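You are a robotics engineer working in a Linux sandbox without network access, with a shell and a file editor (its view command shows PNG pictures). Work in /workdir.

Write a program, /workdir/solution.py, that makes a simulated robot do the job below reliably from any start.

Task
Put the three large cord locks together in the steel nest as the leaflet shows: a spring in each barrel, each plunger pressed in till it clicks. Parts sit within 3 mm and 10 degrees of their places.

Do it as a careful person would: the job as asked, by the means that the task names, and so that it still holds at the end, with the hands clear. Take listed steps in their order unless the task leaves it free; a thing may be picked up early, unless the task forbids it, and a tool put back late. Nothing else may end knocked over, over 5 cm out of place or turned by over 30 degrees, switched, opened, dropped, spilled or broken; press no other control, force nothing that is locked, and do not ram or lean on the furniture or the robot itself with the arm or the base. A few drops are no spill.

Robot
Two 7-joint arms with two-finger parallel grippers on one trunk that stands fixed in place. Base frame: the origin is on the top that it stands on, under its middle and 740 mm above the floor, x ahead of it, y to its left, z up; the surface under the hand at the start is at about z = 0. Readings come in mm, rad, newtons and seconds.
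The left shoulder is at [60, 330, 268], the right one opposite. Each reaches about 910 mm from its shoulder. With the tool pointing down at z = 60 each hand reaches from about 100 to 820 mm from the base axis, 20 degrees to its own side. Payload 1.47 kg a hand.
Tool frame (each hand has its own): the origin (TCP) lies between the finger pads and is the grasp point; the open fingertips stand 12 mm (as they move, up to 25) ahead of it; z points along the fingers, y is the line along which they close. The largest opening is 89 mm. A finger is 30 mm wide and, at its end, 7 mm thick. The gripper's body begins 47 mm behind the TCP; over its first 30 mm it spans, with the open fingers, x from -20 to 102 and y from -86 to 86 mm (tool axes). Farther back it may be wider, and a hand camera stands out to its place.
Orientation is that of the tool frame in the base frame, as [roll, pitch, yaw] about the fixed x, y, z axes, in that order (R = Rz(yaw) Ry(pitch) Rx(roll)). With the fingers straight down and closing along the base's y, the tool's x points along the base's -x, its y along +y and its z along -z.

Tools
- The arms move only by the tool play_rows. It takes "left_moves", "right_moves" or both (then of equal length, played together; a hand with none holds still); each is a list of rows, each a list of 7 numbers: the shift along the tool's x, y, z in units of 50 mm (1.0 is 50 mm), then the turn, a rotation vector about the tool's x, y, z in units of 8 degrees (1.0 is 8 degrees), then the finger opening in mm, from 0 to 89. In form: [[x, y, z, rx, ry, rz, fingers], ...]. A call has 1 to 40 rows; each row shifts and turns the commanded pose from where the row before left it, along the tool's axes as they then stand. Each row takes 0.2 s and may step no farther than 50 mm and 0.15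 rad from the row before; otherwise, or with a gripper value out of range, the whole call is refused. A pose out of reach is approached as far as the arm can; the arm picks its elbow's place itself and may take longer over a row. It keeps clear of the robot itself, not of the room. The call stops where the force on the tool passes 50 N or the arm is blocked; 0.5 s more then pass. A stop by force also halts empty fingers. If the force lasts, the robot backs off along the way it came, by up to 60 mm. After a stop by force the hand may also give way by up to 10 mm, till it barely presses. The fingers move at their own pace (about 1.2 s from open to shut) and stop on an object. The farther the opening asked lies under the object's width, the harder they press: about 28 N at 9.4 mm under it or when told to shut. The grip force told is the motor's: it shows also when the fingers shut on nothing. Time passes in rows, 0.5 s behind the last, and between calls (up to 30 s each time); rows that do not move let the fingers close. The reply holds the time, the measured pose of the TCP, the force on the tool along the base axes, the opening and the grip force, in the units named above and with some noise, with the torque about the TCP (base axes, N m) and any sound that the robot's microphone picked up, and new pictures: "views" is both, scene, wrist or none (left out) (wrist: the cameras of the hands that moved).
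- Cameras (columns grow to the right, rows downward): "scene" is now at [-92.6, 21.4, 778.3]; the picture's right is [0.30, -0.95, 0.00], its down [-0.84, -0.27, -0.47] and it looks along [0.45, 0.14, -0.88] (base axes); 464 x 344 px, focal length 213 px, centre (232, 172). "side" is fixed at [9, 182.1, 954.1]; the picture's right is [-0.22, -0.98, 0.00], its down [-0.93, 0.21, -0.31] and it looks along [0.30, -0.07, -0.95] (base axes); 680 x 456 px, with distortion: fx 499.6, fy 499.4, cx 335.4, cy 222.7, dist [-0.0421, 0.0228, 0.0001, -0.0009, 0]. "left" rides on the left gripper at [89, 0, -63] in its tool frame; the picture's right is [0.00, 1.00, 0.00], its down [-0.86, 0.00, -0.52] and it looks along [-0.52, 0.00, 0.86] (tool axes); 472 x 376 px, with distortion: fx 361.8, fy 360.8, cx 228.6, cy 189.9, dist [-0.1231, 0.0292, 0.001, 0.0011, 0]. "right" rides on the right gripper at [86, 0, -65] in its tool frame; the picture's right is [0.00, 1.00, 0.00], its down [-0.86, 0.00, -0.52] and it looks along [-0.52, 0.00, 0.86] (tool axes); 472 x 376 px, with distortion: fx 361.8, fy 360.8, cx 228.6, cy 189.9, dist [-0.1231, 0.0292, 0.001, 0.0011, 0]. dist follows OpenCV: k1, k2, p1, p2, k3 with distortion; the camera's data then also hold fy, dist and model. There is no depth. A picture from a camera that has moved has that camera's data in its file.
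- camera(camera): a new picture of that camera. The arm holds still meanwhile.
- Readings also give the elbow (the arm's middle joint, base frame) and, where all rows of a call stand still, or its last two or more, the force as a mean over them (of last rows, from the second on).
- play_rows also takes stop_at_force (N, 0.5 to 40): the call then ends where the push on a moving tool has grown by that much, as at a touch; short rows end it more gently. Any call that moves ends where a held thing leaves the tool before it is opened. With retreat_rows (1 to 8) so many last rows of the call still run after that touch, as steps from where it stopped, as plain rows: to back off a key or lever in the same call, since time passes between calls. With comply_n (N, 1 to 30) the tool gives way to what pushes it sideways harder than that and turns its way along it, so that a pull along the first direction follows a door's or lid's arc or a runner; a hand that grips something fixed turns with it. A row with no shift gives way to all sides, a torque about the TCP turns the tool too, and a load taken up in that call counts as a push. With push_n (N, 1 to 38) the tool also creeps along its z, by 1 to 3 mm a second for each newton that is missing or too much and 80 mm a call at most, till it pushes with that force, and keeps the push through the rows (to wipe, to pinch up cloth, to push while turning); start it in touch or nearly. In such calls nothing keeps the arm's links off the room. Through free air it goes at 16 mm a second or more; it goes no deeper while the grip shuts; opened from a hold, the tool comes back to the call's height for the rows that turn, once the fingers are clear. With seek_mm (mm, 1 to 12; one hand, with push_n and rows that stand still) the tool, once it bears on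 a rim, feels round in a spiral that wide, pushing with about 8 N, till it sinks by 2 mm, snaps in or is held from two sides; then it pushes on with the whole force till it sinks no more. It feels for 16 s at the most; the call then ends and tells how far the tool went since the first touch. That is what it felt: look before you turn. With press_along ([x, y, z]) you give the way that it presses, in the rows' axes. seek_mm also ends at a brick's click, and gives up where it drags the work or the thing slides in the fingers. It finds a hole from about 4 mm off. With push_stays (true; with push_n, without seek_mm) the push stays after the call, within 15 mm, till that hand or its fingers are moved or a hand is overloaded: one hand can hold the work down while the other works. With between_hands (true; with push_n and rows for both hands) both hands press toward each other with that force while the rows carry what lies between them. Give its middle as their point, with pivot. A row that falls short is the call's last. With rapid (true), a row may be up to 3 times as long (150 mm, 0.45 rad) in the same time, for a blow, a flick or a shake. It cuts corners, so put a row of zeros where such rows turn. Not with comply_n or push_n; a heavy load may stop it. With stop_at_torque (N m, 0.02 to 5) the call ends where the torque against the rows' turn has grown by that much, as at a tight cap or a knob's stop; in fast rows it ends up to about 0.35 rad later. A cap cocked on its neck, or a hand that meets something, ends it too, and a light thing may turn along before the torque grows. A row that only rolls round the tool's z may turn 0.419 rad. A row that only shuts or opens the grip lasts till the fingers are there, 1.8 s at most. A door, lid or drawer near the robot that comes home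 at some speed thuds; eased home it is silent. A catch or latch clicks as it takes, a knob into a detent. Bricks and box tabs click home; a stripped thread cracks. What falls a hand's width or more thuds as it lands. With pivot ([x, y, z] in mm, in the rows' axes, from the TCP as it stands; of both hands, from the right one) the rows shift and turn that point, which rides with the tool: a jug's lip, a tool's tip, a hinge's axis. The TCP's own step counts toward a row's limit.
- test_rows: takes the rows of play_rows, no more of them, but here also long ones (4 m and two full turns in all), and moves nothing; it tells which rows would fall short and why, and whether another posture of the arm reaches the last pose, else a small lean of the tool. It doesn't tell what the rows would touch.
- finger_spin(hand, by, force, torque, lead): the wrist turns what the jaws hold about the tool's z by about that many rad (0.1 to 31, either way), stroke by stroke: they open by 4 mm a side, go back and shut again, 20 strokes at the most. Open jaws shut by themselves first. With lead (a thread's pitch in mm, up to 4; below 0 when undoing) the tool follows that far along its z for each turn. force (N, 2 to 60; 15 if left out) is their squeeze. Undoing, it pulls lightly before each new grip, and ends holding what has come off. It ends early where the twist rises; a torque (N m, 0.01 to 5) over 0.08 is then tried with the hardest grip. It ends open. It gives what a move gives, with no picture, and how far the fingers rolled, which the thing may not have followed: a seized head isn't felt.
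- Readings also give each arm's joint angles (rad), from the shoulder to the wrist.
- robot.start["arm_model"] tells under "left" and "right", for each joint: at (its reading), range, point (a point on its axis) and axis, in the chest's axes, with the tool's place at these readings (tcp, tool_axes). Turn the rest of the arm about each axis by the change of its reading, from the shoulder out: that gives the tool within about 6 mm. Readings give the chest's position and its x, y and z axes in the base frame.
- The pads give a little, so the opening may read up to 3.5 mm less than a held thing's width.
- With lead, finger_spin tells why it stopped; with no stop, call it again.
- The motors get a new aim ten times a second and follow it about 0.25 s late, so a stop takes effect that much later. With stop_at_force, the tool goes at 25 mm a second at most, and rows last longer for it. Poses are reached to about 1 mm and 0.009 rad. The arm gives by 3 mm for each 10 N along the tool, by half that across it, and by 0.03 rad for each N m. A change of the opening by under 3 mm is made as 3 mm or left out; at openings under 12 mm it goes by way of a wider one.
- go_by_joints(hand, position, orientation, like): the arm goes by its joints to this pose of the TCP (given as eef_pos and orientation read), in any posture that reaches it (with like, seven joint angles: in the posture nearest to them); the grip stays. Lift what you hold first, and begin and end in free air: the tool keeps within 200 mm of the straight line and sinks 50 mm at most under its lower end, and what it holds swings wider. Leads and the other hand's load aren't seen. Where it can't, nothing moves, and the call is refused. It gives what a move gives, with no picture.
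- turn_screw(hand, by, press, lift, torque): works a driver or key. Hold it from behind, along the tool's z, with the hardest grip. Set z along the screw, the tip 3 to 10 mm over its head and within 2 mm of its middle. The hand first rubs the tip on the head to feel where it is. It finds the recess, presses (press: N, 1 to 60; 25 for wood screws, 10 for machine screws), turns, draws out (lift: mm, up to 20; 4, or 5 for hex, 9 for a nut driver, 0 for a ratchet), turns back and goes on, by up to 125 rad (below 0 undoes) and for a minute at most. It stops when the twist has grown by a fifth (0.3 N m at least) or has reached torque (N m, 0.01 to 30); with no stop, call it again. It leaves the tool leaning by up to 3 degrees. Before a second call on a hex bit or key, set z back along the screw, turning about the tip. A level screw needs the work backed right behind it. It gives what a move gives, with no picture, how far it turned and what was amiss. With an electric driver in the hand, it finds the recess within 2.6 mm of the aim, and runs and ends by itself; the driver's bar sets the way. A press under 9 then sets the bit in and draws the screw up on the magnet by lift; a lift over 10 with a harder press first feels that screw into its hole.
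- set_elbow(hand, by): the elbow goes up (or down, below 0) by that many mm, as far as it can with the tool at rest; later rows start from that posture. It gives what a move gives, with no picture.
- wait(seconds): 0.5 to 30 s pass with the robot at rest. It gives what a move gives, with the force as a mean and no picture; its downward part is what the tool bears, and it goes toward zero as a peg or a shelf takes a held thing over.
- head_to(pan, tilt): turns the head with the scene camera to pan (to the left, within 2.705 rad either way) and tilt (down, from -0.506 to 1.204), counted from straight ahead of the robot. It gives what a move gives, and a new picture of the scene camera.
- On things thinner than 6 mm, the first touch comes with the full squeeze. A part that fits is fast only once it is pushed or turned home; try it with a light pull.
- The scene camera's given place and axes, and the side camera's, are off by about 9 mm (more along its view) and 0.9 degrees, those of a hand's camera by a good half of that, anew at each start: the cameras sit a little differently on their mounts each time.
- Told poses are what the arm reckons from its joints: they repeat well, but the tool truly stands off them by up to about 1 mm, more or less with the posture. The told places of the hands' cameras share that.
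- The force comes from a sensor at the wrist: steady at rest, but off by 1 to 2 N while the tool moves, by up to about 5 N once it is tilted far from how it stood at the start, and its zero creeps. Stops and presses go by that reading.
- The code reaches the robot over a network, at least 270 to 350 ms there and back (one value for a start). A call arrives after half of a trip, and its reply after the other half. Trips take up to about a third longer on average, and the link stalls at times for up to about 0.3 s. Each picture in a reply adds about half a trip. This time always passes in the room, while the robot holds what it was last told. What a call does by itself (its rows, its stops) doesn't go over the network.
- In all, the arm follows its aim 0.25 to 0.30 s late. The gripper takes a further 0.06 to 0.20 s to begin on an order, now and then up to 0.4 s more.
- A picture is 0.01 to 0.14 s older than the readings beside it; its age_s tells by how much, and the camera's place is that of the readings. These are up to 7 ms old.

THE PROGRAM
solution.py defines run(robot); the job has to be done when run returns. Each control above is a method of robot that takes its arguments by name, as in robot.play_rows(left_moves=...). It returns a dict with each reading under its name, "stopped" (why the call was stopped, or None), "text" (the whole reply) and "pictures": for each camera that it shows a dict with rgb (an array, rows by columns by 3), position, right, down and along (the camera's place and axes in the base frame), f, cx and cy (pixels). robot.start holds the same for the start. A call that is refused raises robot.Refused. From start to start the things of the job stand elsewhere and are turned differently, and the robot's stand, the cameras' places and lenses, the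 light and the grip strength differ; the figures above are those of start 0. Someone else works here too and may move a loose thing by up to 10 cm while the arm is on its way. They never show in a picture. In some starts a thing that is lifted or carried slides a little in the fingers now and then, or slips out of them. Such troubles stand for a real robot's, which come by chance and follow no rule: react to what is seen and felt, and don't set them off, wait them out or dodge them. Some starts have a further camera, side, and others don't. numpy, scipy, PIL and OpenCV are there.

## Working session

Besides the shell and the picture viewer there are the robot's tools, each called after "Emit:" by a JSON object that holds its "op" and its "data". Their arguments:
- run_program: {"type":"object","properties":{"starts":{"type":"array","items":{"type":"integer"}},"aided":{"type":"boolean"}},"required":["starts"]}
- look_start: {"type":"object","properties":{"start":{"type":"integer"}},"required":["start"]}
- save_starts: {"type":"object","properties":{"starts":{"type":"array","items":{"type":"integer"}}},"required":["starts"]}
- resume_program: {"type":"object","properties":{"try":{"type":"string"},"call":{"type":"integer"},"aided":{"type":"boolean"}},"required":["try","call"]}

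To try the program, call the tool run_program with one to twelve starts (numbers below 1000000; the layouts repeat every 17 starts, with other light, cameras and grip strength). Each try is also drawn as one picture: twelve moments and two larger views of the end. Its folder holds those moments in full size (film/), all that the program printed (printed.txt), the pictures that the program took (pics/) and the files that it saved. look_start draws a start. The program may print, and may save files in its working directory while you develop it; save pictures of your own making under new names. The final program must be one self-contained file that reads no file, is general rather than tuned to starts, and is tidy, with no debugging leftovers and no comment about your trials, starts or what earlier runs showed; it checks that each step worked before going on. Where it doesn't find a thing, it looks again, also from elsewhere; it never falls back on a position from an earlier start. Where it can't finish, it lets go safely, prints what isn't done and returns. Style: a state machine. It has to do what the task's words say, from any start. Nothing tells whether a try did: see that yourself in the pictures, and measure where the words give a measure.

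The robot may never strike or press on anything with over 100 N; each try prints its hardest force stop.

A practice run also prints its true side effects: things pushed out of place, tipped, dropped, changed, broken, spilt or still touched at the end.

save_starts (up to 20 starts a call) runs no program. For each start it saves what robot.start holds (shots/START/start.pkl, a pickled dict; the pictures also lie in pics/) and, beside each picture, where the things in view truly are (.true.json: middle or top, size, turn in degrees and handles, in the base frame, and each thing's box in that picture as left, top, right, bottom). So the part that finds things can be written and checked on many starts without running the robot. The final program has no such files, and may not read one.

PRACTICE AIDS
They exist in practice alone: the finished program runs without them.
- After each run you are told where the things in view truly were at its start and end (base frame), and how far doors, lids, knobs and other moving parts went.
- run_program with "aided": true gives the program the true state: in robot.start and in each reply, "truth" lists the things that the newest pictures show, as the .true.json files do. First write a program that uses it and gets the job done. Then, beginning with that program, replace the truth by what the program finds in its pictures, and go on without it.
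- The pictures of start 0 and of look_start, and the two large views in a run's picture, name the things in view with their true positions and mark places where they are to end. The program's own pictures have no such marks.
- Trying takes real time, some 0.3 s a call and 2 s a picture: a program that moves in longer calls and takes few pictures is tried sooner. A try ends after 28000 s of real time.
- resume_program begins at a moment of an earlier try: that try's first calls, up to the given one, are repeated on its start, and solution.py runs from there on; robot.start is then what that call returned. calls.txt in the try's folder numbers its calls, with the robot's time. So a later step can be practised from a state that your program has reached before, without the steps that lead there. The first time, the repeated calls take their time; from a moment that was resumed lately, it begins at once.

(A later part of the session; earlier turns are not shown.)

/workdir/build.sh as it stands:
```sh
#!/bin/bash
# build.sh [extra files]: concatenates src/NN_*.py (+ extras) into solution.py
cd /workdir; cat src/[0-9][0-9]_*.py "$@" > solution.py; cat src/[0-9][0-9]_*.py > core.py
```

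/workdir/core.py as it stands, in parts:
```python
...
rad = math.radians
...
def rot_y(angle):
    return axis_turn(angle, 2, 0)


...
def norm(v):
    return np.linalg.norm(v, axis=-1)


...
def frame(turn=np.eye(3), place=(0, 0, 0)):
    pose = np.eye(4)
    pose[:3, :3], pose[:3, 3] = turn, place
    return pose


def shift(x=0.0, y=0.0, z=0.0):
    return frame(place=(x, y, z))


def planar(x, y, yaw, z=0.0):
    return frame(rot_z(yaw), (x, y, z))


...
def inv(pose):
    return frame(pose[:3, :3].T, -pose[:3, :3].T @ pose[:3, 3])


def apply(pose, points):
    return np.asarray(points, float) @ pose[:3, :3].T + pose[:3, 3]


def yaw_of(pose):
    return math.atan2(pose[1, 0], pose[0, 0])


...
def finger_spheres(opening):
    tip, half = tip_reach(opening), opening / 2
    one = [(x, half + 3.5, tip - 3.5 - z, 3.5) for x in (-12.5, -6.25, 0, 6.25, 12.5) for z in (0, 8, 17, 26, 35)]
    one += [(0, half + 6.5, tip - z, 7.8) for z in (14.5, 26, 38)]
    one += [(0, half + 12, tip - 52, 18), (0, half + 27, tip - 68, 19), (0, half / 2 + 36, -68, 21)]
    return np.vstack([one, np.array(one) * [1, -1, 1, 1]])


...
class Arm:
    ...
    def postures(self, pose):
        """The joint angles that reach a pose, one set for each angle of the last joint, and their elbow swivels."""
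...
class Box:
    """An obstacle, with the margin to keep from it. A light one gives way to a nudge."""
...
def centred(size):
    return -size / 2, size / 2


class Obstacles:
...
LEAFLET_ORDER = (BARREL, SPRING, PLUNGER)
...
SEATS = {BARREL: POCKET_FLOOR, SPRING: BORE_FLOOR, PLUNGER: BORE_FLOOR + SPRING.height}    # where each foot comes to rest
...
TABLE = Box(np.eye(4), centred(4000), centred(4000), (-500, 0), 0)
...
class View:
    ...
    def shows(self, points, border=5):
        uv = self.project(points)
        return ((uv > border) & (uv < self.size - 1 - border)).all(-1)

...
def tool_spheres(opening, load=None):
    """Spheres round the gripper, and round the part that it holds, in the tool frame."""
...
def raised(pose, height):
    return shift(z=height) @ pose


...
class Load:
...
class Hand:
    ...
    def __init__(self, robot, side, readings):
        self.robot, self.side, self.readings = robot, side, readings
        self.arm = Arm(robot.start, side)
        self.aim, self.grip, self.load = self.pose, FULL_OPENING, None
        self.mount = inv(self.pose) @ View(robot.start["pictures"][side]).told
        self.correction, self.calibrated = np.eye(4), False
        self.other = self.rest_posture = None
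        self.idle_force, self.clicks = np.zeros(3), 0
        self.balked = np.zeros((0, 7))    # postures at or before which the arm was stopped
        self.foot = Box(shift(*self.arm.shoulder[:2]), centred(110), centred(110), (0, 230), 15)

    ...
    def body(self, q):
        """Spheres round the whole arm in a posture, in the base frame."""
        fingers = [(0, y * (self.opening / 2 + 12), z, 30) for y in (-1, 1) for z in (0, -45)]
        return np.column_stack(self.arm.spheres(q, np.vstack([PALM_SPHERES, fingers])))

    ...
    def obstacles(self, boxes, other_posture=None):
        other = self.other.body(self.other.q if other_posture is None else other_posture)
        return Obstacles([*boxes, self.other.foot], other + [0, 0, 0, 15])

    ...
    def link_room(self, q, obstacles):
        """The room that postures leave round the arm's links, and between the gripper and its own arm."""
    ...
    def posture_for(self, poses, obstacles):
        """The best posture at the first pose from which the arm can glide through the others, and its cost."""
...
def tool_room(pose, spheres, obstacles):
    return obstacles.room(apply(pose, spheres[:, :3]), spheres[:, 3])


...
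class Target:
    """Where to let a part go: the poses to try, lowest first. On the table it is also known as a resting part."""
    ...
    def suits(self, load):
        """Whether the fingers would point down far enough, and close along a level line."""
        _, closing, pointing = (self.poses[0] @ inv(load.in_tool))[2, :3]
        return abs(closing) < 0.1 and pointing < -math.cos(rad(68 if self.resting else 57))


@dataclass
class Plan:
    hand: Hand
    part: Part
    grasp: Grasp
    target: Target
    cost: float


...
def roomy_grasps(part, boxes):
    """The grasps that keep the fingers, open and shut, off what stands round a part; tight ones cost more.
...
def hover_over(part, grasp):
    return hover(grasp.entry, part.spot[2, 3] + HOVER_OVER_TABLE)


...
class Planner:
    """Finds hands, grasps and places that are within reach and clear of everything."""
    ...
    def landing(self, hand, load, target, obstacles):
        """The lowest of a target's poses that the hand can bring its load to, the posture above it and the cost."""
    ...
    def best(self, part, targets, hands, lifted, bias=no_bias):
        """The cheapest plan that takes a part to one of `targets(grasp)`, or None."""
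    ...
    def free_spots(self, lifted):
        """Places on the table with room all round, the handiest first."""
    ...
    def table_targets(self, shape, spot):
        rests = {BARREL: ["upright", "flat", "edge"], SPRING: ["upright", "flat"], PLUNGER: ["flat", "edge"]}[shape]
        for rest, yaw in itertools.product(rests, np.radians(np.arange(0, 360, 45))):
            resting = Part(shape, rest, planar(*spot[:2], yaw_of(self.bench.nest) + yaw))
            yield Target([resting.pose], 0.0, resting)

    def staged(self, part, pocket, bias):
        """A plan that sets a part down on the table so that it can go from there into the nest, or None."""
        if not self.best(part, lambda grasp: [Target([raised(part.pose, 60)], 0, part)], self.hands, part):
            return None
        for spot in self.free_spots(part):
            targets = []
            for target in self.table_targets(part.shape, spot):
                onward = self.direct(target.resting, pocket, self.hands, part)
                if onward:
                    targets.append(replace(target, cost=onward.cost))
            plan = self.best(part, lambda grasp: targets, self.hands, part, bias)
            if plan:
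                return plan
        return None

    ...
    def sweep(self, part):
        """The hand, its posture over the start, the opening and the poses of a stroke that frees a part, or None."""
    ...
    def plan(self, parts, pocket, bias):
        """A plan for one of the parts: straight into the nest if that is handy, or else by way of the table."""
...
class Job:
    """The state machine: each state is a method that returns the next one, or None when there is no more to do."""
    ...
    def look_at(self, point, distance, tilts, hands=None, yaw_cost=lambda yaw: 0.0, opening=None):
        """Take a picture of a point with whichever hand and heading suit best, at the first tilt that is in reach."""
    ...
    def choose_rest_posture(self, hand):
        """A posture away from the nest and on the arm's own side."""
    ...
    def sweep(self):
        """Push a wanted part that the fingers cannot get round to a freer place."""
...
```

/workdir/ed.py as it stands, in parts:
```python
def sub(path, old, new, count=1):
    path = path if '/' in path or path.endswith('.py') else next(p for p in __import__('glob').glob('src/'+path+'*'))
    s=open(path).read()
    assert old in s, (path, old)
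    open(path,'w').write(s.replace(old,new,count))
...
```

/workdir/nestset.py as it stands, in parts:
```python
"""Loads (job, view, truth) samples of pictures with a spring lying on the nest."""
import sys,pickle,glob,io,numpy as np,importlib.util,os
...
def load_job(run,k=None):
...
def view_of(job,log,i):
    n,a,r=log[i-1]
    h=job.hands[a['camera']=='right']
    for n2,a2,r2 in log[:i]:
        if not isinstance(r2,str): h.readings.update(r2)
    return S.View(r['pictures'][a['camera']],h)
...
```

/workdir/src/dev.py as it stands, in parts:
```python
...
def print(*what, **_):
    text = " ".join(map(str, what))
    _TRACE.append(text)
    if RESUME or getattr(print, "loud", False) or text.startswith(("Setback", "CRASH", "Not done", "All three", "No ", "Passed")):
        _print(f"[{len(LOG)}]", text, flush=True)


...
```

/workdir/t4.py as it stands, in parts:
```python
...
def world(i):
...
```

```bash
cd /workdir && cat > t42.py <<'E'
from nestset import *
import time
job=load_job('runs/038_start118',232)
P=job.planner; part=job.bench.loose[0]
boxes=job.bench.boxes(without=part)
gs=list(S.roomy_grasps(part,boxes))
print('first check', P.best(part, lambda grasp: [S.Target([S.raised(part.pose, 60)], 0, part)], P.hands, part) is not None)
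spots=P.free_spots(part)
for t in P.table_targets(part.shape,spots[0]):
    if round(np.degrees(S.yaw_of(t.resting.spot))) not in (90,-90): continue
    for g in gs:
        load=S.Load(part.shape,S.inv(g.pose)@part.pose,g.width)
        if t.suits(load):
            for h in job.hands:
                obs=h.obstacles(boxes,h.other.rest_posture)
                pose=t.poses[0]@S.inv(load.in_tool)
                fingers=np.vstack([S.finger_spheres(load.width), S.tool_spheres(load.width + 5)])
                r=S.tool_room(pose,fingers,S.Obstacles([S.TABLE]))
                p2=S.raised(pose,max(0.5-r,0))
                print(t.resting,h.side,'grasp tilt',round(np.degrees(np.arccos(-g.pose[2,2]))),'release tilt',round(np.degrees(np.arccos(-pose[2,2]))),'table room',round(r,1),'room',round(S.tool_room(p2,fingers,obs),1),P.landing(h,load,t,obs)[2])
E
python3 t42.py
```

```text
first check True
plunger (flat) at (218, -225) left grasp tilt 32 release tilt 64 table room -14.0 room -3.5 inf
plunger (flat) at (218, -225) right grasp tilt 32 release tilt 64 table room -14.0 room -3.5 inf
plunger (flat) at (218, -225) left grasp tilt 32 release tilt 64 table room -12.4 room -3.5 inf
plunger (flat) at (218, -225) right grasp tilt 32 release tilt 64 table room -12.4 room -3.5 inf
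plunger (flat) at (218, -225) left grasp tilt 30 release tilt 66 table room -14.0 room -6.8 inf
plunger (flat) at (218, -225) right grasp tilt 30 release tilt 66 table room -14.0 room -6.8 inf
plunger (flat) at (218, -225) left grasp tilt 32 release tilt 64 table room -27.0 room -27.0 inf
plunger (flat) at (218, -225) right grasp tilt 32 release tilt 64 table room -27.0 room -27.0 inf
plunger (flat) at (218, -225) left grasp tilt 45 release tilt 51 table room -27.0 room -17.3 inf
plunger (flat) at (218, -225) right grasp tilt 45 release tilt 51 table room -27.0 room -17.3 inf
plunger (flat) at (218, -225) left grasp tilt 32 release tilt 64 table room -27.0 room -27.0 inf
plunger (flat) at (218, -225) right grasp tilt 32 release tilt 64 table room -27.0 room -27.0 inf
plunger (flat) at (218, -225) left grasp tilt 30 release tilt 66 table room -27.0 room -27.0 inf
plunger (flat) at (218, -225) right grasp tilt 30 release tilt 66 table room -27.0 room -27.0 inf
plunger (flat) at (218, -225) left grasp tilt 32 release tilt 64 table room -14.0 room -3.5 inf
plunger (flat) at (218, -225) right grasp tilt 32 release tilt 64 table room -14.0 room -3.5 inf
plunger (flat) at (218, -225) left grasp tilt 32 release tilt 64 table room -12.4 room -3.5 inf
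plunger (flat) at (218, -225) right grasp tilt 32 release tilt 64 table room -12.4 room -3.5 inf
plunger (flat) at (218, -225) left grasp tilt 30 release tilt 66 table room -14.0 room -6.8 inf
plunger (flat) at (218, -225) right grasp tilt 30 release tilt 66 table room -14.0 room -6.8 inf
plunger (flat) at (218, -225) left grasp tilt 32 release tilt 64 table room -27.0 room -27.0 inf
plunger (flat) at (218, -225) right grasp tilt 32 release tilt 64 table room -27.0 room -27.0 inf
plunger (flat) at (218, -225) left grasp tilt 45 release tilt 51 table room -27.0 room -17.3 inf
plunger (flat) at (218, -225) right grasp tilt 45 release tilt 51 table room -27.0 room -17.3 inf
plunger (flat) at (218, -225) left grasp tilt 32 release tilt 64 table room -27.0 room -27.0 inf
plunger (flat) at (218, -225) right grasp tilt 32 release tilt 64 table room -27.0 room -27.0 inf
plunger (flat) at (218, -225) left grasp tilt 30 release tilt 66 table room -27.0 room -27.0 inf
plunger (flat) at (218, -225) right grasp tilt 30 release tilt 66 table room -27.0 room -27.0 inf
plunger (edge) at (218, -225) left grasp tilt 32 release tilt 66 table room -14.0 room -3.5 inf
plunger (edge) at (218, -225) right grasp tilt 32 release tilt 66 table room -14.0 room -3.5 inf
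plunger (edge) at (218, -225) left grasp tilt 45 release tilt 53 table room -4.8 room -3.5 inf
plunger (edge) at (218, -225) right grasp tilt 45 release tilt 53 table room -4.8 room -3.5 inf
plunger (edge) at (218, -225) left grasp tilt 32 release tilt 66 table room -14.0 room -2.6 inf
plunger (edge) at (218, -225) right grasp tilt 32 release tilt 66 table room -14.0 room -2.6 inf
plunger (edge) at (218, -225) left grasp tilt 32 release tilt 66 table room -27.0 room -27.0 inf
plunger (edge) at (218, -225) right grasp tilt 32 release tilt 66 table room -27.0 room -27.0 inf
plunger (edge) at (218, -225) left grasp tilt 45 release tilt 53 table room -27.0 room -19.8 inf
plunger (edge) at (218, -225) right grasp tilt 45 release tilt 53 table room -27.0 room -19.8 inf
plunger (edge) at (218, -225) left grasp tilt 32 release tilt 66 table room -27.0 room -27.0 inf
plunger (edge) at (218, -225) right grasp tilt 32 release tilt 66 table room -27.0 room -27.0 inf
plunger (edge) at (218, -225) left grasp tilt 32 release tilt 66 table room -14.0 room -3.5 inf
plunger (edge) at (218, -225) right grasp tilt 32 release tilt 66 table room -14.0 room -3.5 inf
plunger (edge) at (218, -225) left grasp tilt 45 release tilt 53 table room -4.8 room -3.5 inf
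plunger (edge) at (218, -225) right grasp tilt 45 release tilt 53 table room -4.8 room -3.5 inf
plunger (edge) at (218, -225) left grasp tilt 32 release tilt 66 table room -14.0 room -2.6 inf
plunger (edge) at (218, -225) right grasp tilt 32 release tilt 66 table room -14.0 room -2.6 inf
plunger (edge) at (218, -225) left grasp tilt 32 release tilt 66 table room -27.0 room -27.0 inf
plunger (edge) at (218, -225) right grasp tilt 32 release tilt 66 table room -27.0 room -27.0 inf
plunger (edge) at (218, -225) left grasp tilt 45 release tilt 53 table room -27.0 room -19.8 inf
plunger (edge) at (218, -225) right grasp tilt 45 release tilt 53 table room -27.0 room -19.8 inf
plunger (edge) at (218, -225) left grasp tilt 32 release tilt 66 table room -27.0 room -27.0 inf
plunger (edge) at (218, -225) right grasp tilt 32 release tilt 66 table room -27.0 room -27.0 inf
```

```bash
cd /workdir && cat ed.py && tail -25 runs/038_start106/trace.txt | cut -c1-170; sed -n 1,75p src/20_arm.py
```

```text
def sub(path, old, new, count=1):
    path = path if '/' in path or path.endswith('.py') else next(p for p in __import__('glob').glob('src/'+path+'*'))
    s=open(path).read()
    assert old in s, (path, old)
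    open(path,'w').write(s.replace(old,new,count))
def cut(path, begin, end, new):
    path = path if '/' in path or path.endswith('.py') else next(p for p in __import__('glob').glob('src/'+path+'*'))
    s=open(path).read()
    i=s.index(begin); j=s.index(end,i) if end else len(s)
    open(path,'w').write(s[:i]+new+s[j:])
Passed over in search: no hand can look at (129, -274)
== sweep call 182 t=412
== search call 182 t=412
== sweep call 184 t=423
== search call 184 t=423
== sweep call 187 t=433
== search call 187 t=433
== sweep call 189 t=441
== search call 189 t=441
== sweep call 191 t=448
== search call 191 t=448
== sweep call 196 t=461
== search call 196 t=461
== sweep call 198 t=468
== search call 198 t=468
== sweep call 203 t=482
== search call 203 t=482
== sweep call 205 t=490
== search call 205 t=490
No spring that can be taken was found.
== put_away call 205 t=490
== withdraw call 205 t=490
Not done: cord lock 1 has no plunger.
Not done: cord lock 2 has no plunger.
Not done: cord lock 3 has no spring, no plunger.
# ---------------------------------------------------------------- the arms

# Spheres round the right arm's links: link, centre from the link's origin with all joints at zero, radius.
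LINK_SPHERES = np.array([
    (0, 0, 15, 0, 56), (1, 0, 80, 0, 56), (1, 0, 80, 70, 52), (1, 0, 50, 130, 52), (1, 0, 0, 170, 50),
    (2, 0, 0, 230, 48), (2, 25, 0, 265, 48), (2, 52, -15, 293, 52), (3, 0, -80, 0, 56), (3, -35, -80, 45, 52),
    (3, -70, -75, 90, 52), (3, -77, -30, 110, 48), (3, -77, 0, 150, 45), (4, 0, 0, -150, 44), (4, 0, -20, -105, 42),
    (4, 0, -58, -60, 38), (4, 0, -62, 0, 44), (5, 0, 0, 0, 48), (5, -40, 0, 0, 44), (5, -76, 0, 0, 52),
    (5, -76, 0, 60, 44)], float)
# Spheres round the gripper's body, its camera and the block on its back, in the tool frame.
PALM_SPHERES = np.array([
    (0, 0, -150, 42), (0, 14, -112, 41), (0, -14, -112, 41), (0, 28, -78, 30), (0, -28, -78, 30), (0, 0, -78, 30),
    (89, 0, -69, 23), (72, 0, -96, 14), (52, 0, -120, 16),
    (-47, 10, -88, 10), (-47, -10, -88, 10), (-47, 10, -110, 10), (-47, -10, -110, 10)], float)
JOINT_GIVE = np.array([1.8, 1.9, 0.5, 0.7, 2.0, 3.6, 3.6]) * 1e-6    # rad for each N mm
FULL_OPENING = 89.0


def tip_reach(opening):
    """How far the fingertips stand ahead of the TCP; they swing on 55 mm links."""
    return math.sqrt(55 ** 2 - (opening / 2 - 9) ** 2) - 30.0


@lru_cache(maxsize=None)
def finger_spheres(opening):
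    tip, half = tip_reach(opening), opening / 2
    one = [(x, half + 3.5, tip - 3.5 - z, 3.5) for x in (-12.5, -6.25, 0, 6.25, 12.5) for z in (0, 8, 17, 26, 35)]
    one += [(0, half + 6.5, tip - z, 7.8) for z in (14.5, 26, 38)]
    one += [(0, half + 12, tip - 52, 18), (0, half + 27, tip - 68, 19), (0, half / 2 + 36, -68, 21)]
    return np.vstack([one, np.array(one) * [1, -1, 1, 1]])


def finger_solids(opening):
    """The pad, plate and rib of each finger as convex solids in the tool frame."""
    tip, solids = tip_reach(opening), []
    for width, radius, inner, outer, back in ((29.2, 2.7, 0, 2.05, 1.2), (31.9, 3.85, 2.05, 6.9, 0),
                                              (15.6, 7.8, 6.9, 13.9, 6.8)):
        x, z, _ = oblong(width, 100, 0, radius).T
        z = np.maximum(z + tip - back - 50, tip - 42)
        for side in (1, -1):
            solids.append(np.vstack([np.c_[x, np.full(28, side * (opening / 2 + y)), z] for y in (inner, outer)]))
    return solids


class Arm:
    """Kinematics of one arm: seven joints that turn about z and y in turn."""

    def __init__(self, start, side):
        model = start["arm_model"][side]
        chest, origin = np.array(start["chest axes"]).T, np.array(start["chest position"])
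        points = np.vstack([model["point"], model["tcp"]]) @ chest.T + origin
        axes = unit(np.array(model["axis"]) @ chest.T)
        tool = chest @ np.array(model["tool_axes"]).T
        for i in reversed(range(7)):
            back = from_rotvec(-axes[i] * model["at"][i])
            points[i + 1:] = (points[i + 1:] - points[i]) @ back.T + points[i]
            axes[i + 1:] = axes[i + 1:] @ back.T
            tool = back @ tool
        self.sign = np.sign(axes.sum(1))
        self.limits = np.array(model["range"])
        self.shoulder, self.tool = points[0], np.round(tool)
        self.upper, self.fore, self.hand = ((points[j] - points[i]) * [1, 0, 1] for i, j in ((0, 3), (3, 4), (4, 7)))
        self.sphere_link = LINK_SPHERES[:, 0].astype(int)
        self.sphere_place = LINK_SPHERES[:, 1:4] * [1, self.sign[0], 1]

    def links(self, q):
        """Turn and origin of each link; the last origin is the TCP."""
        turns, turn = [], np.eye(3)
        for i in range(7):
            turn = turn @ (rot_y if i % 2 else rot_z)(q[..., i] * self.sign[i])
            turns.append(turn)
        shoulder = np.broadcast_to(self.shoulder, q.shape[:-1] + (3,))
        elbow = shoulder + turns[2] @ self.upper
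        wrist = elbow + turns[3] @ self.fore
        origins = [shoulder, shoulder, shoulder, elbow, wrist, wrist, wrist + turns[5] @ self.hand]
```

```bash
cd /workdir && cat > t43.py <<'E'
from nestset import *
import cv2
start,log=pickle.load(open('runs/038_start106/log.pkl','rb'))
snaps=pickle.load(open('runs/038_start106/snaps.pkl','rb'))
out=[]
for c in range(120,len(log)+1):
    if log[c-1][0]!='camera': continue
    job=load_job('runs/038_start106',max(k for k in snaps if k<=c))
    v=view_of(job,log,c)
    p=np.array([[90,-300,20.]])
    if v.shows(p,0).all():
        im=np.ascontiguousarray(log[c-1][2]['pictures'][log[c-1][1]['camera']]['rgb'][...,::-1])
        cv2.putText(im,str(c),(5,20),0,0.7,(0,0,255),2); out.append(im)
print(len(out))
out=out[:4]
cv2.imwrite('v/m.png',np.hstack(out))
E
python3 t43.py; grep -n "approach\|Setback" runs/038_start106/trace.txt | cut -c1-150
```

```text
3
4:== approach call 21 t=48 left barrel (upright) at (163, -186) cost 0.9/0.5 tilt 15 pocket 0
17:== approach call 42 t=84 left barrel (upright) at (356, -184) cost 0.2/0.0 tilt 0 pocket 1
30:== approach call 60 t=111 left barrel (upright) at (181, 124) cost 0.6/0.0 tilt 0 pocket 2
45:== approach call 83 t=150 left spring (upright) at (308, -250) cost 0.3/0.0 tilt 0 pocket 0
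55:== approach call 100 t=179 left spring (upright) at (166, -100) cost 0.4/0.0 tilt 0 pocket 1
65:== approach call 117 t=210 left spring (upright) at (178, -332) cost 1.7/0.9 tilt 20 pocket 2
68:Setback in take: the fingers did not close on the spring (upright) at (177, -331)
```

View /workdir/v/m.png

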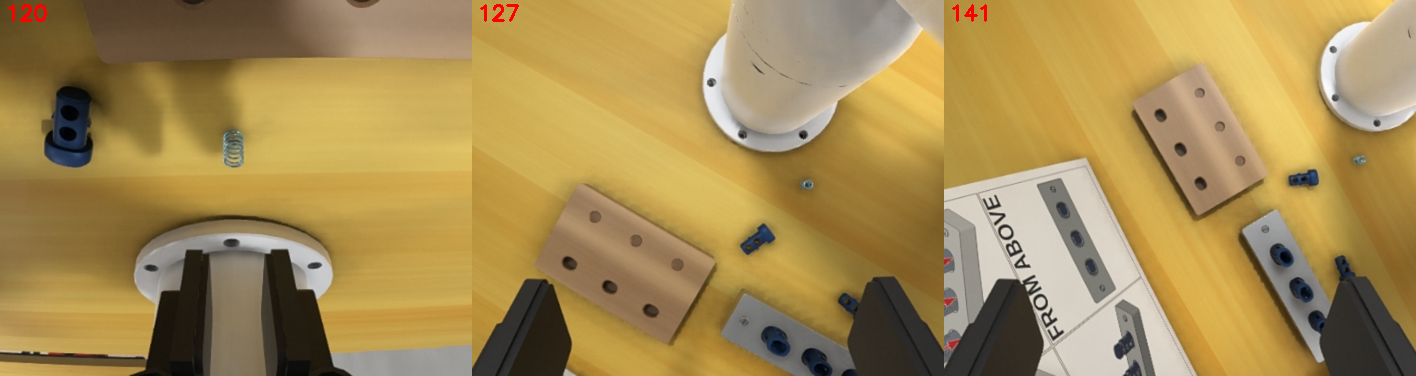

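```bash
cd /workdir && python3 - <<'E'
from ed import *
sub('60','''self.foot = Box(shift(*self.arm.shoulder[:2]), centred(110), centred(110), (0, 230), 15)''','''self.foot = Box(shift(*self.arm.shoulder[:2]), (0, 0), (0, 0), (0, 215), 70)''')
sub('70','''        return abs(closing) < 0.1 and pointing < -math.cos(rad(68 if self.resting else 57))

''','''        return abs(closing) < 0.1 and pointing < -math.cos(rad(68 if self.resting else 57))

    def with_leaning(self):
        """This target, and for a lying part the same with either end raised, from where it lies down by itself."""
        yield self
        for end in (1, -1) if self.resting.lying else ():
            pivot = self.resting.spot @ shift(end * self.resting.shape.height / 2)
            lean = pivot @ frame(rot_y(end * rad(32))) @ inv(pivot)
            yield replace(self, poses=[lean @ self.poses[0]], cost=self.cost + 3)

''')
sub('70','''                    targets.append(replace(target, cost=onward.cost))''','''                    targets += replace(target, cost=onward.cost).with_leaning()''')
E
./build.sh; cat > t42.py <<'E'
from nestset import *
import time
def refresh(job):
    for h in job.hands: h.foot=S.Box(S.shift(*h.arm.shoulder[:2]), (0, 0), (0, 0), (0, 215), 70)
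def show(p):
    if not p: return None
    load=S.inv(p.grasp.pose)@p.part.pose; rel=p.target.poses[0]@S.inv(load)
    return f"{p.hand.side} tilt {np.degrees(np.arccos(-p.grasp.pose[2,2])):.0f} -> {np.degrees(np.arccos(-rel[2,2])):.0f} cost {p.cost:.1f} {p.target.resting}"
job=load_job('runs/038_start118',232); refresh(job)
P=job.planner; part=job.bench.loose[0]
t=time.time(); print(show(P.plan([part],2,S.no_bias)), time.time()-t)
part.shape=S.BARREL
t=time.time(); print(show(P.plan([part],2,S.no_bias)), time.time()-t)
job=load_job('runs/038_start106',max(k for k in pickle.load(open('runs/038_start106/snaps.pkl','rb')) if k<135)); refresh(job)
P=job.planner; print([str(p) for p in job.bench.loose]); part=[p for p in job.bench.loose if p.shape is S.SPRING][0]
t=time.time(); print(show(P.plan([part],2,S.no_bias)), time.time()-t)
job.bring=lambda h,q: print('bring',h.side)
for h in job.hands: h.look=lambda:None; h.set_fingers=lambda o:None
for tilt in (0,20,40,55):
    try: job.look_at(part.middle,190,(tilt,),opening=89); print(tilt,'ok')
    except S.Setback as e: print(tilt,e)
E
python3 t42.py
```

```text
left tilt 15 -> 51 cost 6.5 plunger (edge) at (218, -225) 2.5325448513031006
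None 45.15924882888794
['plunger (flat) at (207, -10)', 'plunger (flat) at (201, -160)', 'plunger (flat) at (190, -270)', 'spring (upright) at (124, -256)']
None 2.325902223587036
bring right
0 ok
20 no hand can look at (124, -256)
40 no hand can look at (124, -256)
bring left
55 ok
```

```bash
cd /workdir && cat > t44.py <<'E'
exec(open('t42.py').read().split("job=load_job")[0])
job=load_job('runs/038_start118',232); refresh(job)
P=job.planner; part=job.bench.loose[0]
part.shape=S.BARREL; job.bench.stacks=[{},{},{}]
t=time.time(); print(show(P.plan([part],2,S.no_bias)), time.time()-t)
job=load_job('runs/038_start106',max(k for k in pickle.load(open('runs/038_start106/snaps.pkl','rb')) if k<135)); refresh(job)
P=job.planner; part=[p for p in job.bench.loose if p.shape is S.SPRING][0]
boxes=job.bench.boxes(without=part)
from collections import Counter
why=Counter()
for h in job.hands:
    obs=h.obstacles(boxes,h.other.rest_posture)
    print(h.side,'other rest',h.other.rest_posture, h.other.arm.pose(h.other.rest_posture)[:3,3])
    for g in S.roomy_grasps(part,boxes):
        f=S.tool_spheres(g.opening); above=S.hover_over(part,g)
        tilt=round(np.degrees(np.arccos(-g.pose[2,2])))
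        if any(S.tool_room(S.raised(g.entry,l),f,obs)<0 for l in (0,7,15,28)): why[h.side,'tool',tilt]+=1; continue
        if S.tool_room(above,f,obs)<3: why[h.side,'above',tilt]+=1; continue
        q,sw=h.arm.postures(above)
        if not len(q): why[h.side,'ik',tilt]+=1; continue
        room=h.link_room(q,obs)
        if room.max()<0: why[h.side,'links',tilt]+=1; print(h.side,tilt,round(np.degrees(S.yaw_of(g.pose))),room.max().round(1)) if room.max()>-15 else 0; continue
        why[h.side,'ok' if h.posture_for([above,g.entry],obs)[0] is not None else 'glide',tilt]+=1
for k in sorted(why): print(k,why[k])
E
python3 t44.py
```

```text
left tilt 0 -> 58 cost 6.3 barrel (edge) at (218, -225) 3.4907658100128174
left other rest [-0.29 -0.36 -0.04  1.66 -0.02  1.84  1.66] [ 370.2  -442.87  480.  ]
right other rest [-0.06 -0.36  0.04  1.66  0.02  1.84 -1.66] [390.1 330.  480. ]
right 45 -180 -8.1
right 32 -180 -14.1
right 45 -165 -6.0
right 45 -150 -4.6
right 32 30 -11.5
right 30 30 -14.2
right 45 -135 -4.0
right 32 45 -11.2
right 32 45 -8.7
right 30 45 -14.1
right 45 -120 -4.2
right 32 60 -11.3
right 32 60 -8.8
right 30 60 -14.1
right 45 -105 -5.2
right 32 75 -11.8
right 32 75 -9.5
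right 30 75 -14.4
right 45 -90 -7.0
right 32 90 -12.6
right 32 90 -10.6
right 30 90 -14.9
right 32 -75 -13.8
right 45 -75 -9.4
right 32 -75 -12.3
right 32 105 -13.8
right 32 105 -12.3
right 45 -60 -12.3
right 32 120 -14.2
right 45 150 -13.9
right 32 -15 -14.5
right 32 -15 -13.2
right 32 165 -14.5
right 45 165 -10.8
right 32 165 -13.2
('left', 'above', 30) 2
('left', 'above', 32) 7
('left', 'tool', 0) 312
('left', 'tool', 15) 48
('left', 'tool', 20) 48
('left', 'tool', 30) 45
('left', 'tool', 32) 83
('left', 'tool', 45) 40
('right', 'ik', 0) 312
('right', 'ik', 15) 48
('right', 'ik', 20) 48
('right', 'ik', 30) 31
('right', 'ik', 32) 57
('right', 'ik', 45) 10
('right', 'links', 30) 16
('right', 'links', 32) 33
('right', 'links', 45) 14
('right', 'tool', 45) 16
```

```bash
cd /workdir && cat > t44.py <<'E'
exec(open('t42.py').read().split("job=load_job")[0])
job=load_job('runs/038_start106',max(k for k in pickle.load(open('runs/038_start106/snaps.pkl','rb')) if k<135)); refresh(job)
P=job.planner; part=[p for p in job.bench.loose if p.shape is S.SPRING][0]
boxes=job.bench.boxes(without=part)
h=job.hands[0]
print(h.other.arm.shoulder, h.other.body(h.other.rest_posture)[:3])
for g in S.roomy_grasps(part,boxes):
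    f=S.tool_spheres(g.opening); above=S.hover_over(part,g)
    tilt=round(np.degrees(np.arccos(-g.pose[2,2])))
    if tilt<30: continue
    back=-g.pose[:2,2]/np.linalg.norm(g.pose[:2,2])
    if back@[0.66,0.75]<0.9: continue
    o=[S.Obstacles(boxes),S.Obstacles([h.other.foot]),S.Obstacles([S.TABLE],h.other.body(h.other.rest_posture)+[0,0,0,15])]
    c=S.apply(g.entry,f[:,:3]); per=o[1].room(c[:,None],f[:,3:4])
    print(tilt,round(np.degrees(np.arctan2(*back[::-1]))),'cam up' if g.pose[2,0]>0 else 'cam down',[round(min(S.tool_room(S.raised(g.entry,l),f,ob) for l in (0,7,15,28,45)),1) for ob in o], f[per.argmin()])
E
python3 t44.py
```

```text
[  60.1 -330.   268.1] [[  64.32 -315.61  268.1    56.  ]
 [  82.62 -253.23  268.1    56.  ]
 [  58.65 -246.2   333.49   52.  ]]
32 30 cam up [np.float64(7.2), np.float64(-34.2), np.float64(-12.8)] [ 89.   0. -69.  27.]
45 30 cam up [np.float64(7.2), np.float64(-6.8), np.float64(-13.5)] [ 89.   0. -69.  27.]
32 30 cam up [np.float64(5.6), np.float64(-31.9), np.float64(-11.3)] [ 89.   0. -69.  27.]
30 30 cam up [np.float64(8.2), np.float64(-39.5), np.float64(-15.3)] [ 89.   0. -69.  27.]
32 30 cam down [np.float64(1.9), np.float64(0.5), np.float64(3.8)] [-12.5  11.9  21.5   3.5]
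30 30 cam down [np.float64(5.2), np.float64(-1.6), np.float64(-1.4)] [-12.5  11.9  21.5   3.5]
32 45 cam up [np.float64(7.2), np.float64(-37.3), np.float64(-11.9)] [ 89.   0. -69.  27.]
45 45 cam up [np.float64(7.2), np.float64(-7.2), np.float64(-12.9)] [ 89.   0. -69.  27.]
32 45 cam up [np.float64(5.6), np.float64(-34.7), np.float64(-9.9)] [ 89.   0. -69.  27.]
30 45 cam up [np.float64(8.2), np.float64(-43.5), np.float64(-14.6)] [ 89.   0. -69.  27.]
32 45 cam down [np.float64(7.2), np.float64(3.0), np.float64(1.2)] [-12.5  11.9  21.5   3.5]
32 45 cam down [np.float64(5.6), np.float64(5.6), np.float64(3.9)] [-12.5  11.9  21.5   3.5]
30 45 cam down [np.float64(8.2), np.float64(0.9), np.float64(-3.5)] [-12.5  11.9  21.5   3.5]
32 60 cam up [np.float64(7.2), np.float64(-36.2), np.float64(-11.8)] [ 89.   0. -69.  27.]
45 60 cam up [np.float64(7.2), np.float64(-7.1), np.float64(-12.0)] [ 89.   0. -69.  27.]
32 60 cam up [np.float64(5.6), np.float64(-33.8), np.float64(-9.4)] [ 89.   0. -69.  27.]
30 60 cam up [np.float64(8.2), np.float64(-42.1), np.float64(-16.2)] [ 89.   0. -69.  27.]
32 60 cam down [np.float64(7.2), np.float64(1.5), np.float64(-1.5)] [-12.5 -11.9  21.5   3.5]
32 60 cam down [np.float64(5.6), np.float64(4.0), np.float64(0.9)] [-12.5 -11.9  21.5   3.5]
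30 60 cam down [np.float64(8.2), np.float64(-0.6), np.float64(-5.7)] [-12.5 -11.9  21.5   3.5]
```

```bash
cd /workdir && nproc && free -g | head -2 && cat t4all.sh t4.py | head -80; cat t35.py | head -50
```

```text
2
               total        used        free      shared  buff/cache   available
Mem:               3           0           3           0           0           3
(python3 t4.py 0 1 2 3 4 5 6 7 8 > /tmp/a.txt 2>&1 & python3 t4.py 9 10 11 12 13 14 15 16 > /tmp/b.txt 2>&1; wait); cat /tmp/a.txt /tmp/b.txt | awk '/rest/{print substr($0,1,3), $NF; next} {c=0; for(i=1;i<=NF;i++) if($i=="cost") c=$(i+1); if(c>2.4||/NONE|STAGED|rror/) print}'
from stats import *
import core,time,types,sys
class R:
    Refused=RuntimeError
def world(i):
    s=pickle.load(open(f'shots/{i}/start.pkl','rb')); r=R(); r.start=s; rd=dict(s)
    H=[Hand(r,h,rd) for h in SIDES]; H[0].other,H[1].other=H[1],H[0]
    b=Bench(nest_true(i),(-620,620,400)); seen=[]
    for t in truth(i)+truth(i+17):
        c=np.array(t['centre']); n=t['name'].split()[-1]; y=rad(t['yaw'])
        if any(n==m and norm(c-d)<5 for m,d in seen): continue
        seen.append((n,c))
        if n=='leaflet': b.leaflet=planar(c[0],c[1],y)@shift(y=-96.5)
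        elif n=='rack': b.racks.append(Box(planar(c[0],c[1],y),centred(t['size'][0]),centred(t['size'][1]),(0,18),0.6))
        elif n=='barrel': b.loose.append(Part(BARREL,'upright' if t['tilt']<20 else 'edge',planar(c[0],c[1],y)))
        elif n=='spring':
            if c[2]<10: b.loose.append(Part(SPRING,'upright',planar(c[0],c[1],0)))
        else: b.loose.append(Part(PLUNGER,'flat',planar(c[0],c[1],y-np.pi/2)))
    return s,H,b
def rest_posture(hand,b):
    obstacles=Obstacles(b.boxes()+[hand.other.foot]); best=None
    for radius,az,z in itertools.product((260,330),np.radians(np.arange(-100,101,20)),(330,)):
        p=hand.arm.shoulder*[1,1,0]+[radius*math.cos(az),radius*math.sin(az),z]
        for dy in (-1.5,1.5):
            pose=frame(tool_turn(az+dy),p)
            if tool_room(pose,tool_spheres(89),obstacles)<15: continue
            q,c=hand.posture_for([pose],obstacles)
            if q is None: continue
            c+=0.02*max(480-norm(p[:2]-b.nest[:2,3]),0)+0.02*max(330-p[1]*np.sign(hand.arm.shoulder[1]),0)+0.3*abs(az)
            if best is None or c<best[0]: best=c,q,p
    return best
if __name__=='__main__':
  for i in map(int,sys.argv[1:]):
    s,H,b=world(i); P=Planner(b,H)
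    for h in H:
        c,h.rest_posture,p=rest_posture(h,b); print(i,h.side,'rest',p.round(),round(c,2),end=' | ')
    print(len(b.loose))
    for shape in LEAFLET_ORDER:
        for k,p in enumerate([p for p in b.loose if p.shape is shape]):
            t=time.time(); pl=P.plan([p],k%3,lambda h,g:0)
            if pl:
                z=pl.grasp.pose[:3,2]
                print('  ',p,pl.hand.side,'cost %.1f grasp %.1f w %.0f tilt %.0f'%(pl.cost,pl.grasp.cost,pl.grasp.width,np.degrees(np.arccos(-z[2]))),'STAGED '+str(pl.target.resting)+' %.1f'%pl.target.cost if pl.target.resting else '','%.1fs'%(time.time()-t))
            else: print('  ',p,'NONE %.1fs'%(time.time()-t))
            b.loose.remove(p)
            b.stacks[k%3][shape]=shift((k%3-1)*42,0,{BARREL:6,SPRING:10,PLUNGER:24}[shape])
        for k in range(3): b.stacks[k][shape]=shift((k%3-1)*42,0,{BARREL:6,SPRING:10,PLUNGER:24}[shape])
from nestset import *
import time,sys
run='runs/033_start7'
start,log=pickle.load(open(f'{run}/log.pkl','rb'))
job=load_job(run,196); b=job.bench
b.scan(view_of(job,log,198))
p=[p for p in b.loose if p.shape is S.PLUNGER][0]
print(p, S.apply(S.inv(b.leaflet),np.vstack(p.solids))[:,1].max())
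r=b.racks[0]; rp=r.pose@S.shift(z=-r.half[2]); 
if r.half[0]<r.half[1]: rp=rp@S.planar(0,0,np.pi/2)
if rp[:3,1]@b.nest[:3,1]<0: rp=rp@S.planar(0,0,np.pi)
b.racks=[x.with_margin(0.6) for x in b.racks]
for x in b.racks: x.light=True
walls={'leaflet':(b.leaflet,np.tan(S.LEAFLET_LEAN)),'nest front':(b.nest@S.shift(10,-S.NEST_WIDTH/2),0),'nest back':(b.nest@S.planar(10,S.NEST_WIDTH/2,np.pi),0),
 'rack front':(rp@S.shift(0,-min(r.half[:2])),0),'rack back':(rp@S.planar(0,min(r.half[:2]),np.pi),0)}
name=list(walls)[int(sys.argv[1])]; wall,lean=walls[name]
for st in b.stacks[2:]: st.pop(S.PLUNGER,None)
for shape,rest in ((S.PLUNGER,'flat'),(S.PLUNGER,'edge'),(S.SPRING,'flat'),(S.SPRING,'upright'),(S.BARREL,'flat')):
    out=[]
    for yaw in range(0,360 if shape is not S.SPRING else 180 if rest=='flat' else 1,30 if shape is not S.SPRING else 15):
        part=S.Part(shape,rest,wall@S.planar(0,0,np.radians(yaw)))
        m=S.apply(S.inv(wall),np.vstack(part.solids))
        over=(m[:,1]-m[:,2]*lean).max()
        part.spot=wall@S.planar(0,-over-0.0,np.radians(yaw)); part.spot[2,3]=0
        b.loose=[part]
        plan=job.planner.best(part, lambda grasp: [S.Target([S.raised(part.pose, 60)], 0, part)], job.hands, part)
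        if not plan:
            t=time.time(); sw=job.planner.sweep(part)
            out.append(f"{yaw}:{sw and (sw[0].side[0],sw[2],S.apply(S.inv(wall),sw[3][0][:3,3]).round().tolist())} {time.time()-t:.1f}s")
    print(name,shape.name,rest,' '.join(out))

if name=='leaflet':
  for shape,rest in ((S.SPRING,'flat'),(S.PLUNGER,'flat'),(S.SPRING,'upright')):
    for u,v,yaw in ((21,0,0),(21,0,90),(15,0,90),(27,3,70),(-21,-5,45),(42,15,0),(42,-15,10),(62,0,90),(21,12,0)):
        part=S.Part(shape,rest,b.nest@S.planar(u,v,np.radians(yaw),20)); b.loose=[part]
        plan=job.planner.best(part, lambda grasp: [S.Target([S.raised(part.pose, 60)], 0, part)], job.hands, part)
        sw=None if plan else job.planner.sweep(part)
        print(shape.name,rest,u,v,yaw,plan and round(plan.cost,1),sw and (sw[0].side[0],sw[2],S.apply(S.inv(b.nest),sw[3][0][:3,3]).round().tolist(),S.apply(S.inv(b.nest),sw[3][-1][:3,3]).round().tolist()))
```

```bash
cd /workdir && cat > t45.py <<'E'
"""Monte Carlo: a part moved by up to 10 cm; is there a plan?"""
from t4 import *
import types
def trial(i,rng):
    s,H,b=world(i); P=Planner(b,H)
    for r in b.racks: r.light=True
    job=types.SimpleNamespace(bench=b)
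    for h in H: h.rest_posture=Job.choose_rest_posture(job,h)
    all_parts=list(b.loose)
    for n in range(N):
        p0=all_parts[rng.integers(len(all_parts))]
        rank=LEAFLET_ORDER.index(p0.shape)
        b.loose=[p for p in all_parts if LEAFLET_ORDER.index(p.shape)>rank]
        b.stacks=[{sh:shift((k-1)*42,0,SEATS[sh]) for sh in LEAFLET_ORDER[:rank+(k<2)]} for k in range(3)]
        obs=Obstacles([x for x in b.boxes() if x is not TABLE]+[Box(shift(*h.arm.shoulder[:2]),(0,0),(0,0),(0,200),68) for h in H])
        for _ in range(100):
            a,d=rng.uniform(0,6.283),rng.uniform(40,100)
            p=replace(p0,spot=shift(d*np.cos(a),d*np.sin(a))@p0.spot@planar(0,0,rng.uniform(-3,3)))
            if obs.room(np.vstack(p.solids),0)>8: break
        b.loose.append(p)
        t=time.time(); pl=P.plan([p],2,no_bias)
        if not pl or pl.cost>6 or pl.target.resting:
            sw=None if pl else P.sweep(p)
            print(i,p,'NONE' if not pl else f'cost {pl.cost:.1f} staged {bool(pl.target.resting)}','sweep' if sw else '','%.0fs'%(time.time()-t),flush=True)
    print('done',i,flush=True)
N=14
if __name__=='__main__':
    for i in map(int,sys.argv[1:]): trial(i,np.random.default_rng(i))
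E
cp core.py /tmp/core_keep.py; (OMP_NUM_THREADS=1 nohup python3 t45.py 1 4 5 16 0 7 9 2 3 6 > /tmp/mc.txt 2>&1 &); sleep 5; sed -n '/177 t/,/call 215/p' runs/038_start104/trace.txt | cut -c1-170; grep -n "approach" runs/038_start104/trace.txt | cut -c1-150
```

```text
== approach call 177 t=330 right spring (flat) at (315, -217) cost 3.5/0.3 tilt 63 pocket 2
== take call 182 t=343
grip 0.0 0.0 [-0.06 -0.53 -0.23] [-0.1 -0.2  3.2]
Setback in take: the fingers did not close on the spring (upright) at (316, -216)
== recover call 188 t=358
   [call 189 stopped: stopped in row 3 (right hand): the held thing left the tool; the commanded pose is now the measured one]
Setback in recover: the right hand did not arrive: stopped in row 3 (right hand): the held thing left the tool; the commanded pose is now the measured one
== recover call 190 t=361
== look_round call 191 t=363
== approach call 194 t=367 right spring (upright) at (316, -216) cost 0.6/0.0 tilt 0 pocket 2
== approach call 197 t=372 right spring (flat) at (318, -216) cost 3.3/0.3 tilt 63 pocket 2
== take call 201 t=380
   [call 207 stopped: stopped in row 1 (right hand): the force on the tool passed its limit at 50 N (the readings are from after the stop); the commanded pose is now the 
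grip 3.3 0.0 [-0.57  0.24 -0.17] [0.  0.1 0.1]
Setback in take: the fingers did not close on the spring (upright) at (317, -214)
== recover call 207 t=393
== look_round call 209 t=396
== approach call 212 t=400 right spring (upright) at (325, -234) cost 0.6/0.0 tilt 0 pocket 2
== approach call 215 t=405 right spring (flat) at (324, -235) cost 3.9/0.3 tilt 63 pocket 2
4:== approach call 20 t=39 left barrel (upright) at (360, -91) cost 0.1/0.0 tilt 0 pocket 0
17:== approach call 43 t=80 left barrel (upright) at (306, -249) cost 0.3/0.0 tilt 0 pocket 1
32:== approach call 64 t=114 left barrel (upright) at (196, -77) cost 0.3/0.0 tilt 0 pocket 2
47:== approach call 87 t=152 left spring (upright) at (404, -121) cost 0.3/0.0 tilt 0 pocket 0
57:== approach call 104 t=182 left spring (upright) at (518, -170) cost 0.4/0.0 tilt 0 pocket 1
64:== approach call 116 t=204 right spring (upright) at (461, -357) cost 1.1/0.0 tilt 0 pocket 1
74:== approach call 137 t=243 right spring (flat) at (528, -129) cost 5.2/1.3 tilt 0 STAGED pocket 2
83:== approach call 152 t=280 right spring (flat) at (525, -110) cost 4.3/0.0 tilt 55 STAGED pocket 2
89:== approach call 177 t=330 right spring (flat) at (315, -217) cost 3.5/0.3 tilt 63 pocket 2
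98:== approach call 194 t=367 right spring (upright) at (316, -216) cost 0.6/0.0 tilt 0 pocket 2
99:== approach call 197 t=372 right spring (flat) at (318, -216) cost 3.3/0.3 tilt 63 pocket 2
106:== approach call 212 t=400 right spring (upright) at (325, -234) cost 0.6/0.0 tilt 0 pocket 2
107:== approach call 215 t=405 right spring (flat) at (324, -235) cost 3.9/0.3 tilt 63 pocket 2
117:== approach call 239 t=457 right plunger (flat) at (608, -269) cost 3.6/2.0 tilt 45 pocket 0
134:== approach call 268 t=509 right plunger (flat) at (375, -287) cost 3.4/2.0 tilt 45 pocket 1
151:== approach call 296 t=559 right plunger (flat) at (273, -121) cost 1.4/0.1 tilt 0 STAGED pocket 2
157:== approach call 312 t=590 right plunger (flat) at (314, -217) cost 1.0/0.0 tilt 55 pocket 2
```

```bash
cd /workdir && sed -n '60,116p' runs/038_start104/trace.txt | cut -c1-150; cat > t46.py <<'E'
from nestset import *
import cv2
run=sys.argv[1]; a,b=int(sys.argv[2]),int(sys.argv[3]); kind=sys.argv[4]
start,log=pickle.load(open(f'runs/{run}/log.pkl','rb'))
last=None
for c in range(a,b+1):
    n,ar,r=log[c-1]
    if isinstance(r,str): continue
    t=[(t['name'][:1]+t['name'][-7:],np.round(t['centre'],1).tolist(),round(t['tilt']),round(t['yaw'])) for t in r.get('truth') or [] if kind in t['name'] and (t['centre'][2]<12 or len(sys.argv)>5)]
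    if n=='camera': print(c,t)
E
python3 t46.py 038_start104 120 220 spring
```

```text
   [call 111 stopped: stopped in row 4 (left hand): the held thing left the tool; the commanded pose is now the measured one]
Setback in take: the spring has slipped out
== recover call 112 t=198
== look_round call 113 t=199
== approach call 116 t=204 right spring (upright) at (461, -357) cost 1.1/0.0 tilt 0 pocket 1
== take call 123 t=218
grip 7.9 0.0 [ 0.53 -0.5   0.46] [0.1 0.3 0.2]
== carry call 127 t=228
nest [-0.4   0.01  0.07]
== insert call 129 t=231
insert False [ 0.67  0.35 -0.35] [0.3 0.2 0.1]
== leave_in_place call 131 t=236
== check_spring call 134 t=240
bore (np.float32(0.093192846), array([-0.25,  0.25,  0.  ]))
== approach call 137 t=243 right spring (flat) at (528, -129) cost 5.2/1.3 tilt 0 STAGED pocket 2
== take call 140 t=256
grip 14.3 0.6 [-0.45 -0.32 -0.64] [0.2 0.4 0. ]
== carry call 146 t=269
   [call 147 stopped: stopped (right hand): the held thing left the tool; the commanded pose is now the measured one]
   [call 147 heard: thud]
Setback in carry: the spring has slipped out
== recover call 148 t=275
== look_round call 149 t=276
== approach call 152 t=280 right spring (flat) at (525, -110) cost 4.3/0.0 tilt 55 STAGED pocket 2
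== take call 159 t=298
grip 7.7 1.4 [ 1.57  0.76 -0.6 ] [-0.1  0.2  0. ]
== carry call 169 t=316
== set_down call 172 t=320
set down at [0.15 0.49 1.53]
== approach call 177 t=330 right spring (flat) at (315, -217) cost 3.5/0.3 tilt 63 pocket 2
== take call 182 t=343
grip 0.0 0.0 [-0.06 -0.53 -0.23] [-0.1 -0.2  3.2]
Setback in take: the fingers did not close on the spring (upright) at (316, -216)
== recover call 188 t=358
   [call 189 stopped: stopped in row 3 (right hand): the held thing left the tool; the commanded pose is now the measured one]
Setback in recover: the right hand did not arrive: stopped in row 3 (right hand): the held thing left the tool; the commanded pose is now the measured
== recover call 190 t=361
== look_round call 191 t=363
== approach call 194 t=367 right spring (upright) at (316, -216) cost 0.6/0.0 tilt 0 pocket 2
== approach call 197 t=372 right spring (flat) at (318, -216) cost 3.3/0.3 tilt 63 pocket 2
== take call 201 t=380
   [call 207 stopped: stopped in row 1 (right hand): the force on the tool passed its limit at 50 N (the readings are from after the stop); the comman
grip 3.3 0.0 [-0.57  0.24 -0.17] [0.  0.1 0.1]
Setback in take: the fingers did not close on the spring (upright) at (317, -214)
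== recover call 207 t=393
== look_round call 209 t=396
== approach call 212 t=400 right spring (upright) at (325, -234) cost 0.6/0.0 tilt 0 pocket 2
== approach call 215 t=405 right spring (flat) at (324, -235) cost 3.9/0.3 tilt 63 pocket 2
== take call 219 t=415
grip 7.9 1.1 [ 0.49 -0.18 -1.16] [ 0.  -0.1  0.2]
== carry call 229 t=438
nest [ 0.11  0.31 -1.47]
== insert call 231 t=442
insert False [0.41 0.25 0.96] [-0.1 -0.2  2.3]
== leave_in_place call 233 t=446
== check_spring call 236 t=451
bore (np.float32(0.10000001), array([-0.25,  0.  ,  0.  ]))
123 [('l spring', [526.0, -129.0, 4.0], 90, -120), ('l spring', [460.0, -356.0, 7.0], 0, -64)]
129 [('l spring', [526.0, -129.0, 4.0], 90, -120)]
137 [('l spring', [526.0, -129.0, 4.0], 90, -120)]
140 [('l spring', [526.0, -129.0, 4.0], 90, -120)]
152 [('l spring', [523.0, -110.0, 4.0], 90, -9)]
155 [('l spring', [523.0, -110.0, 4.0], 90, -9)]
159 [('l spring', [523.0, -110.0, 4.0], 90, -9)]
172 []
182 [('l spring', [316.0, -217.0, 4.0], 90, 45)]
194 [('l spring', [318.0, -216.0, 4.0], 90, 44)]
197 [('l spring', [318.0, -216.0, 4.0], 90, 44)]
201 [('l spring', [318.0, -216.0, 4.0], 90, 44)]
212 [('l spring', [323.0, -234.0, 4.0], 90, 50)]
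215 [('l spring', [323.0, -234.0, 4.0], 90, 50)]
219 [('l spring', [323.0, -234.0, 4.0], 90, 50)]
```

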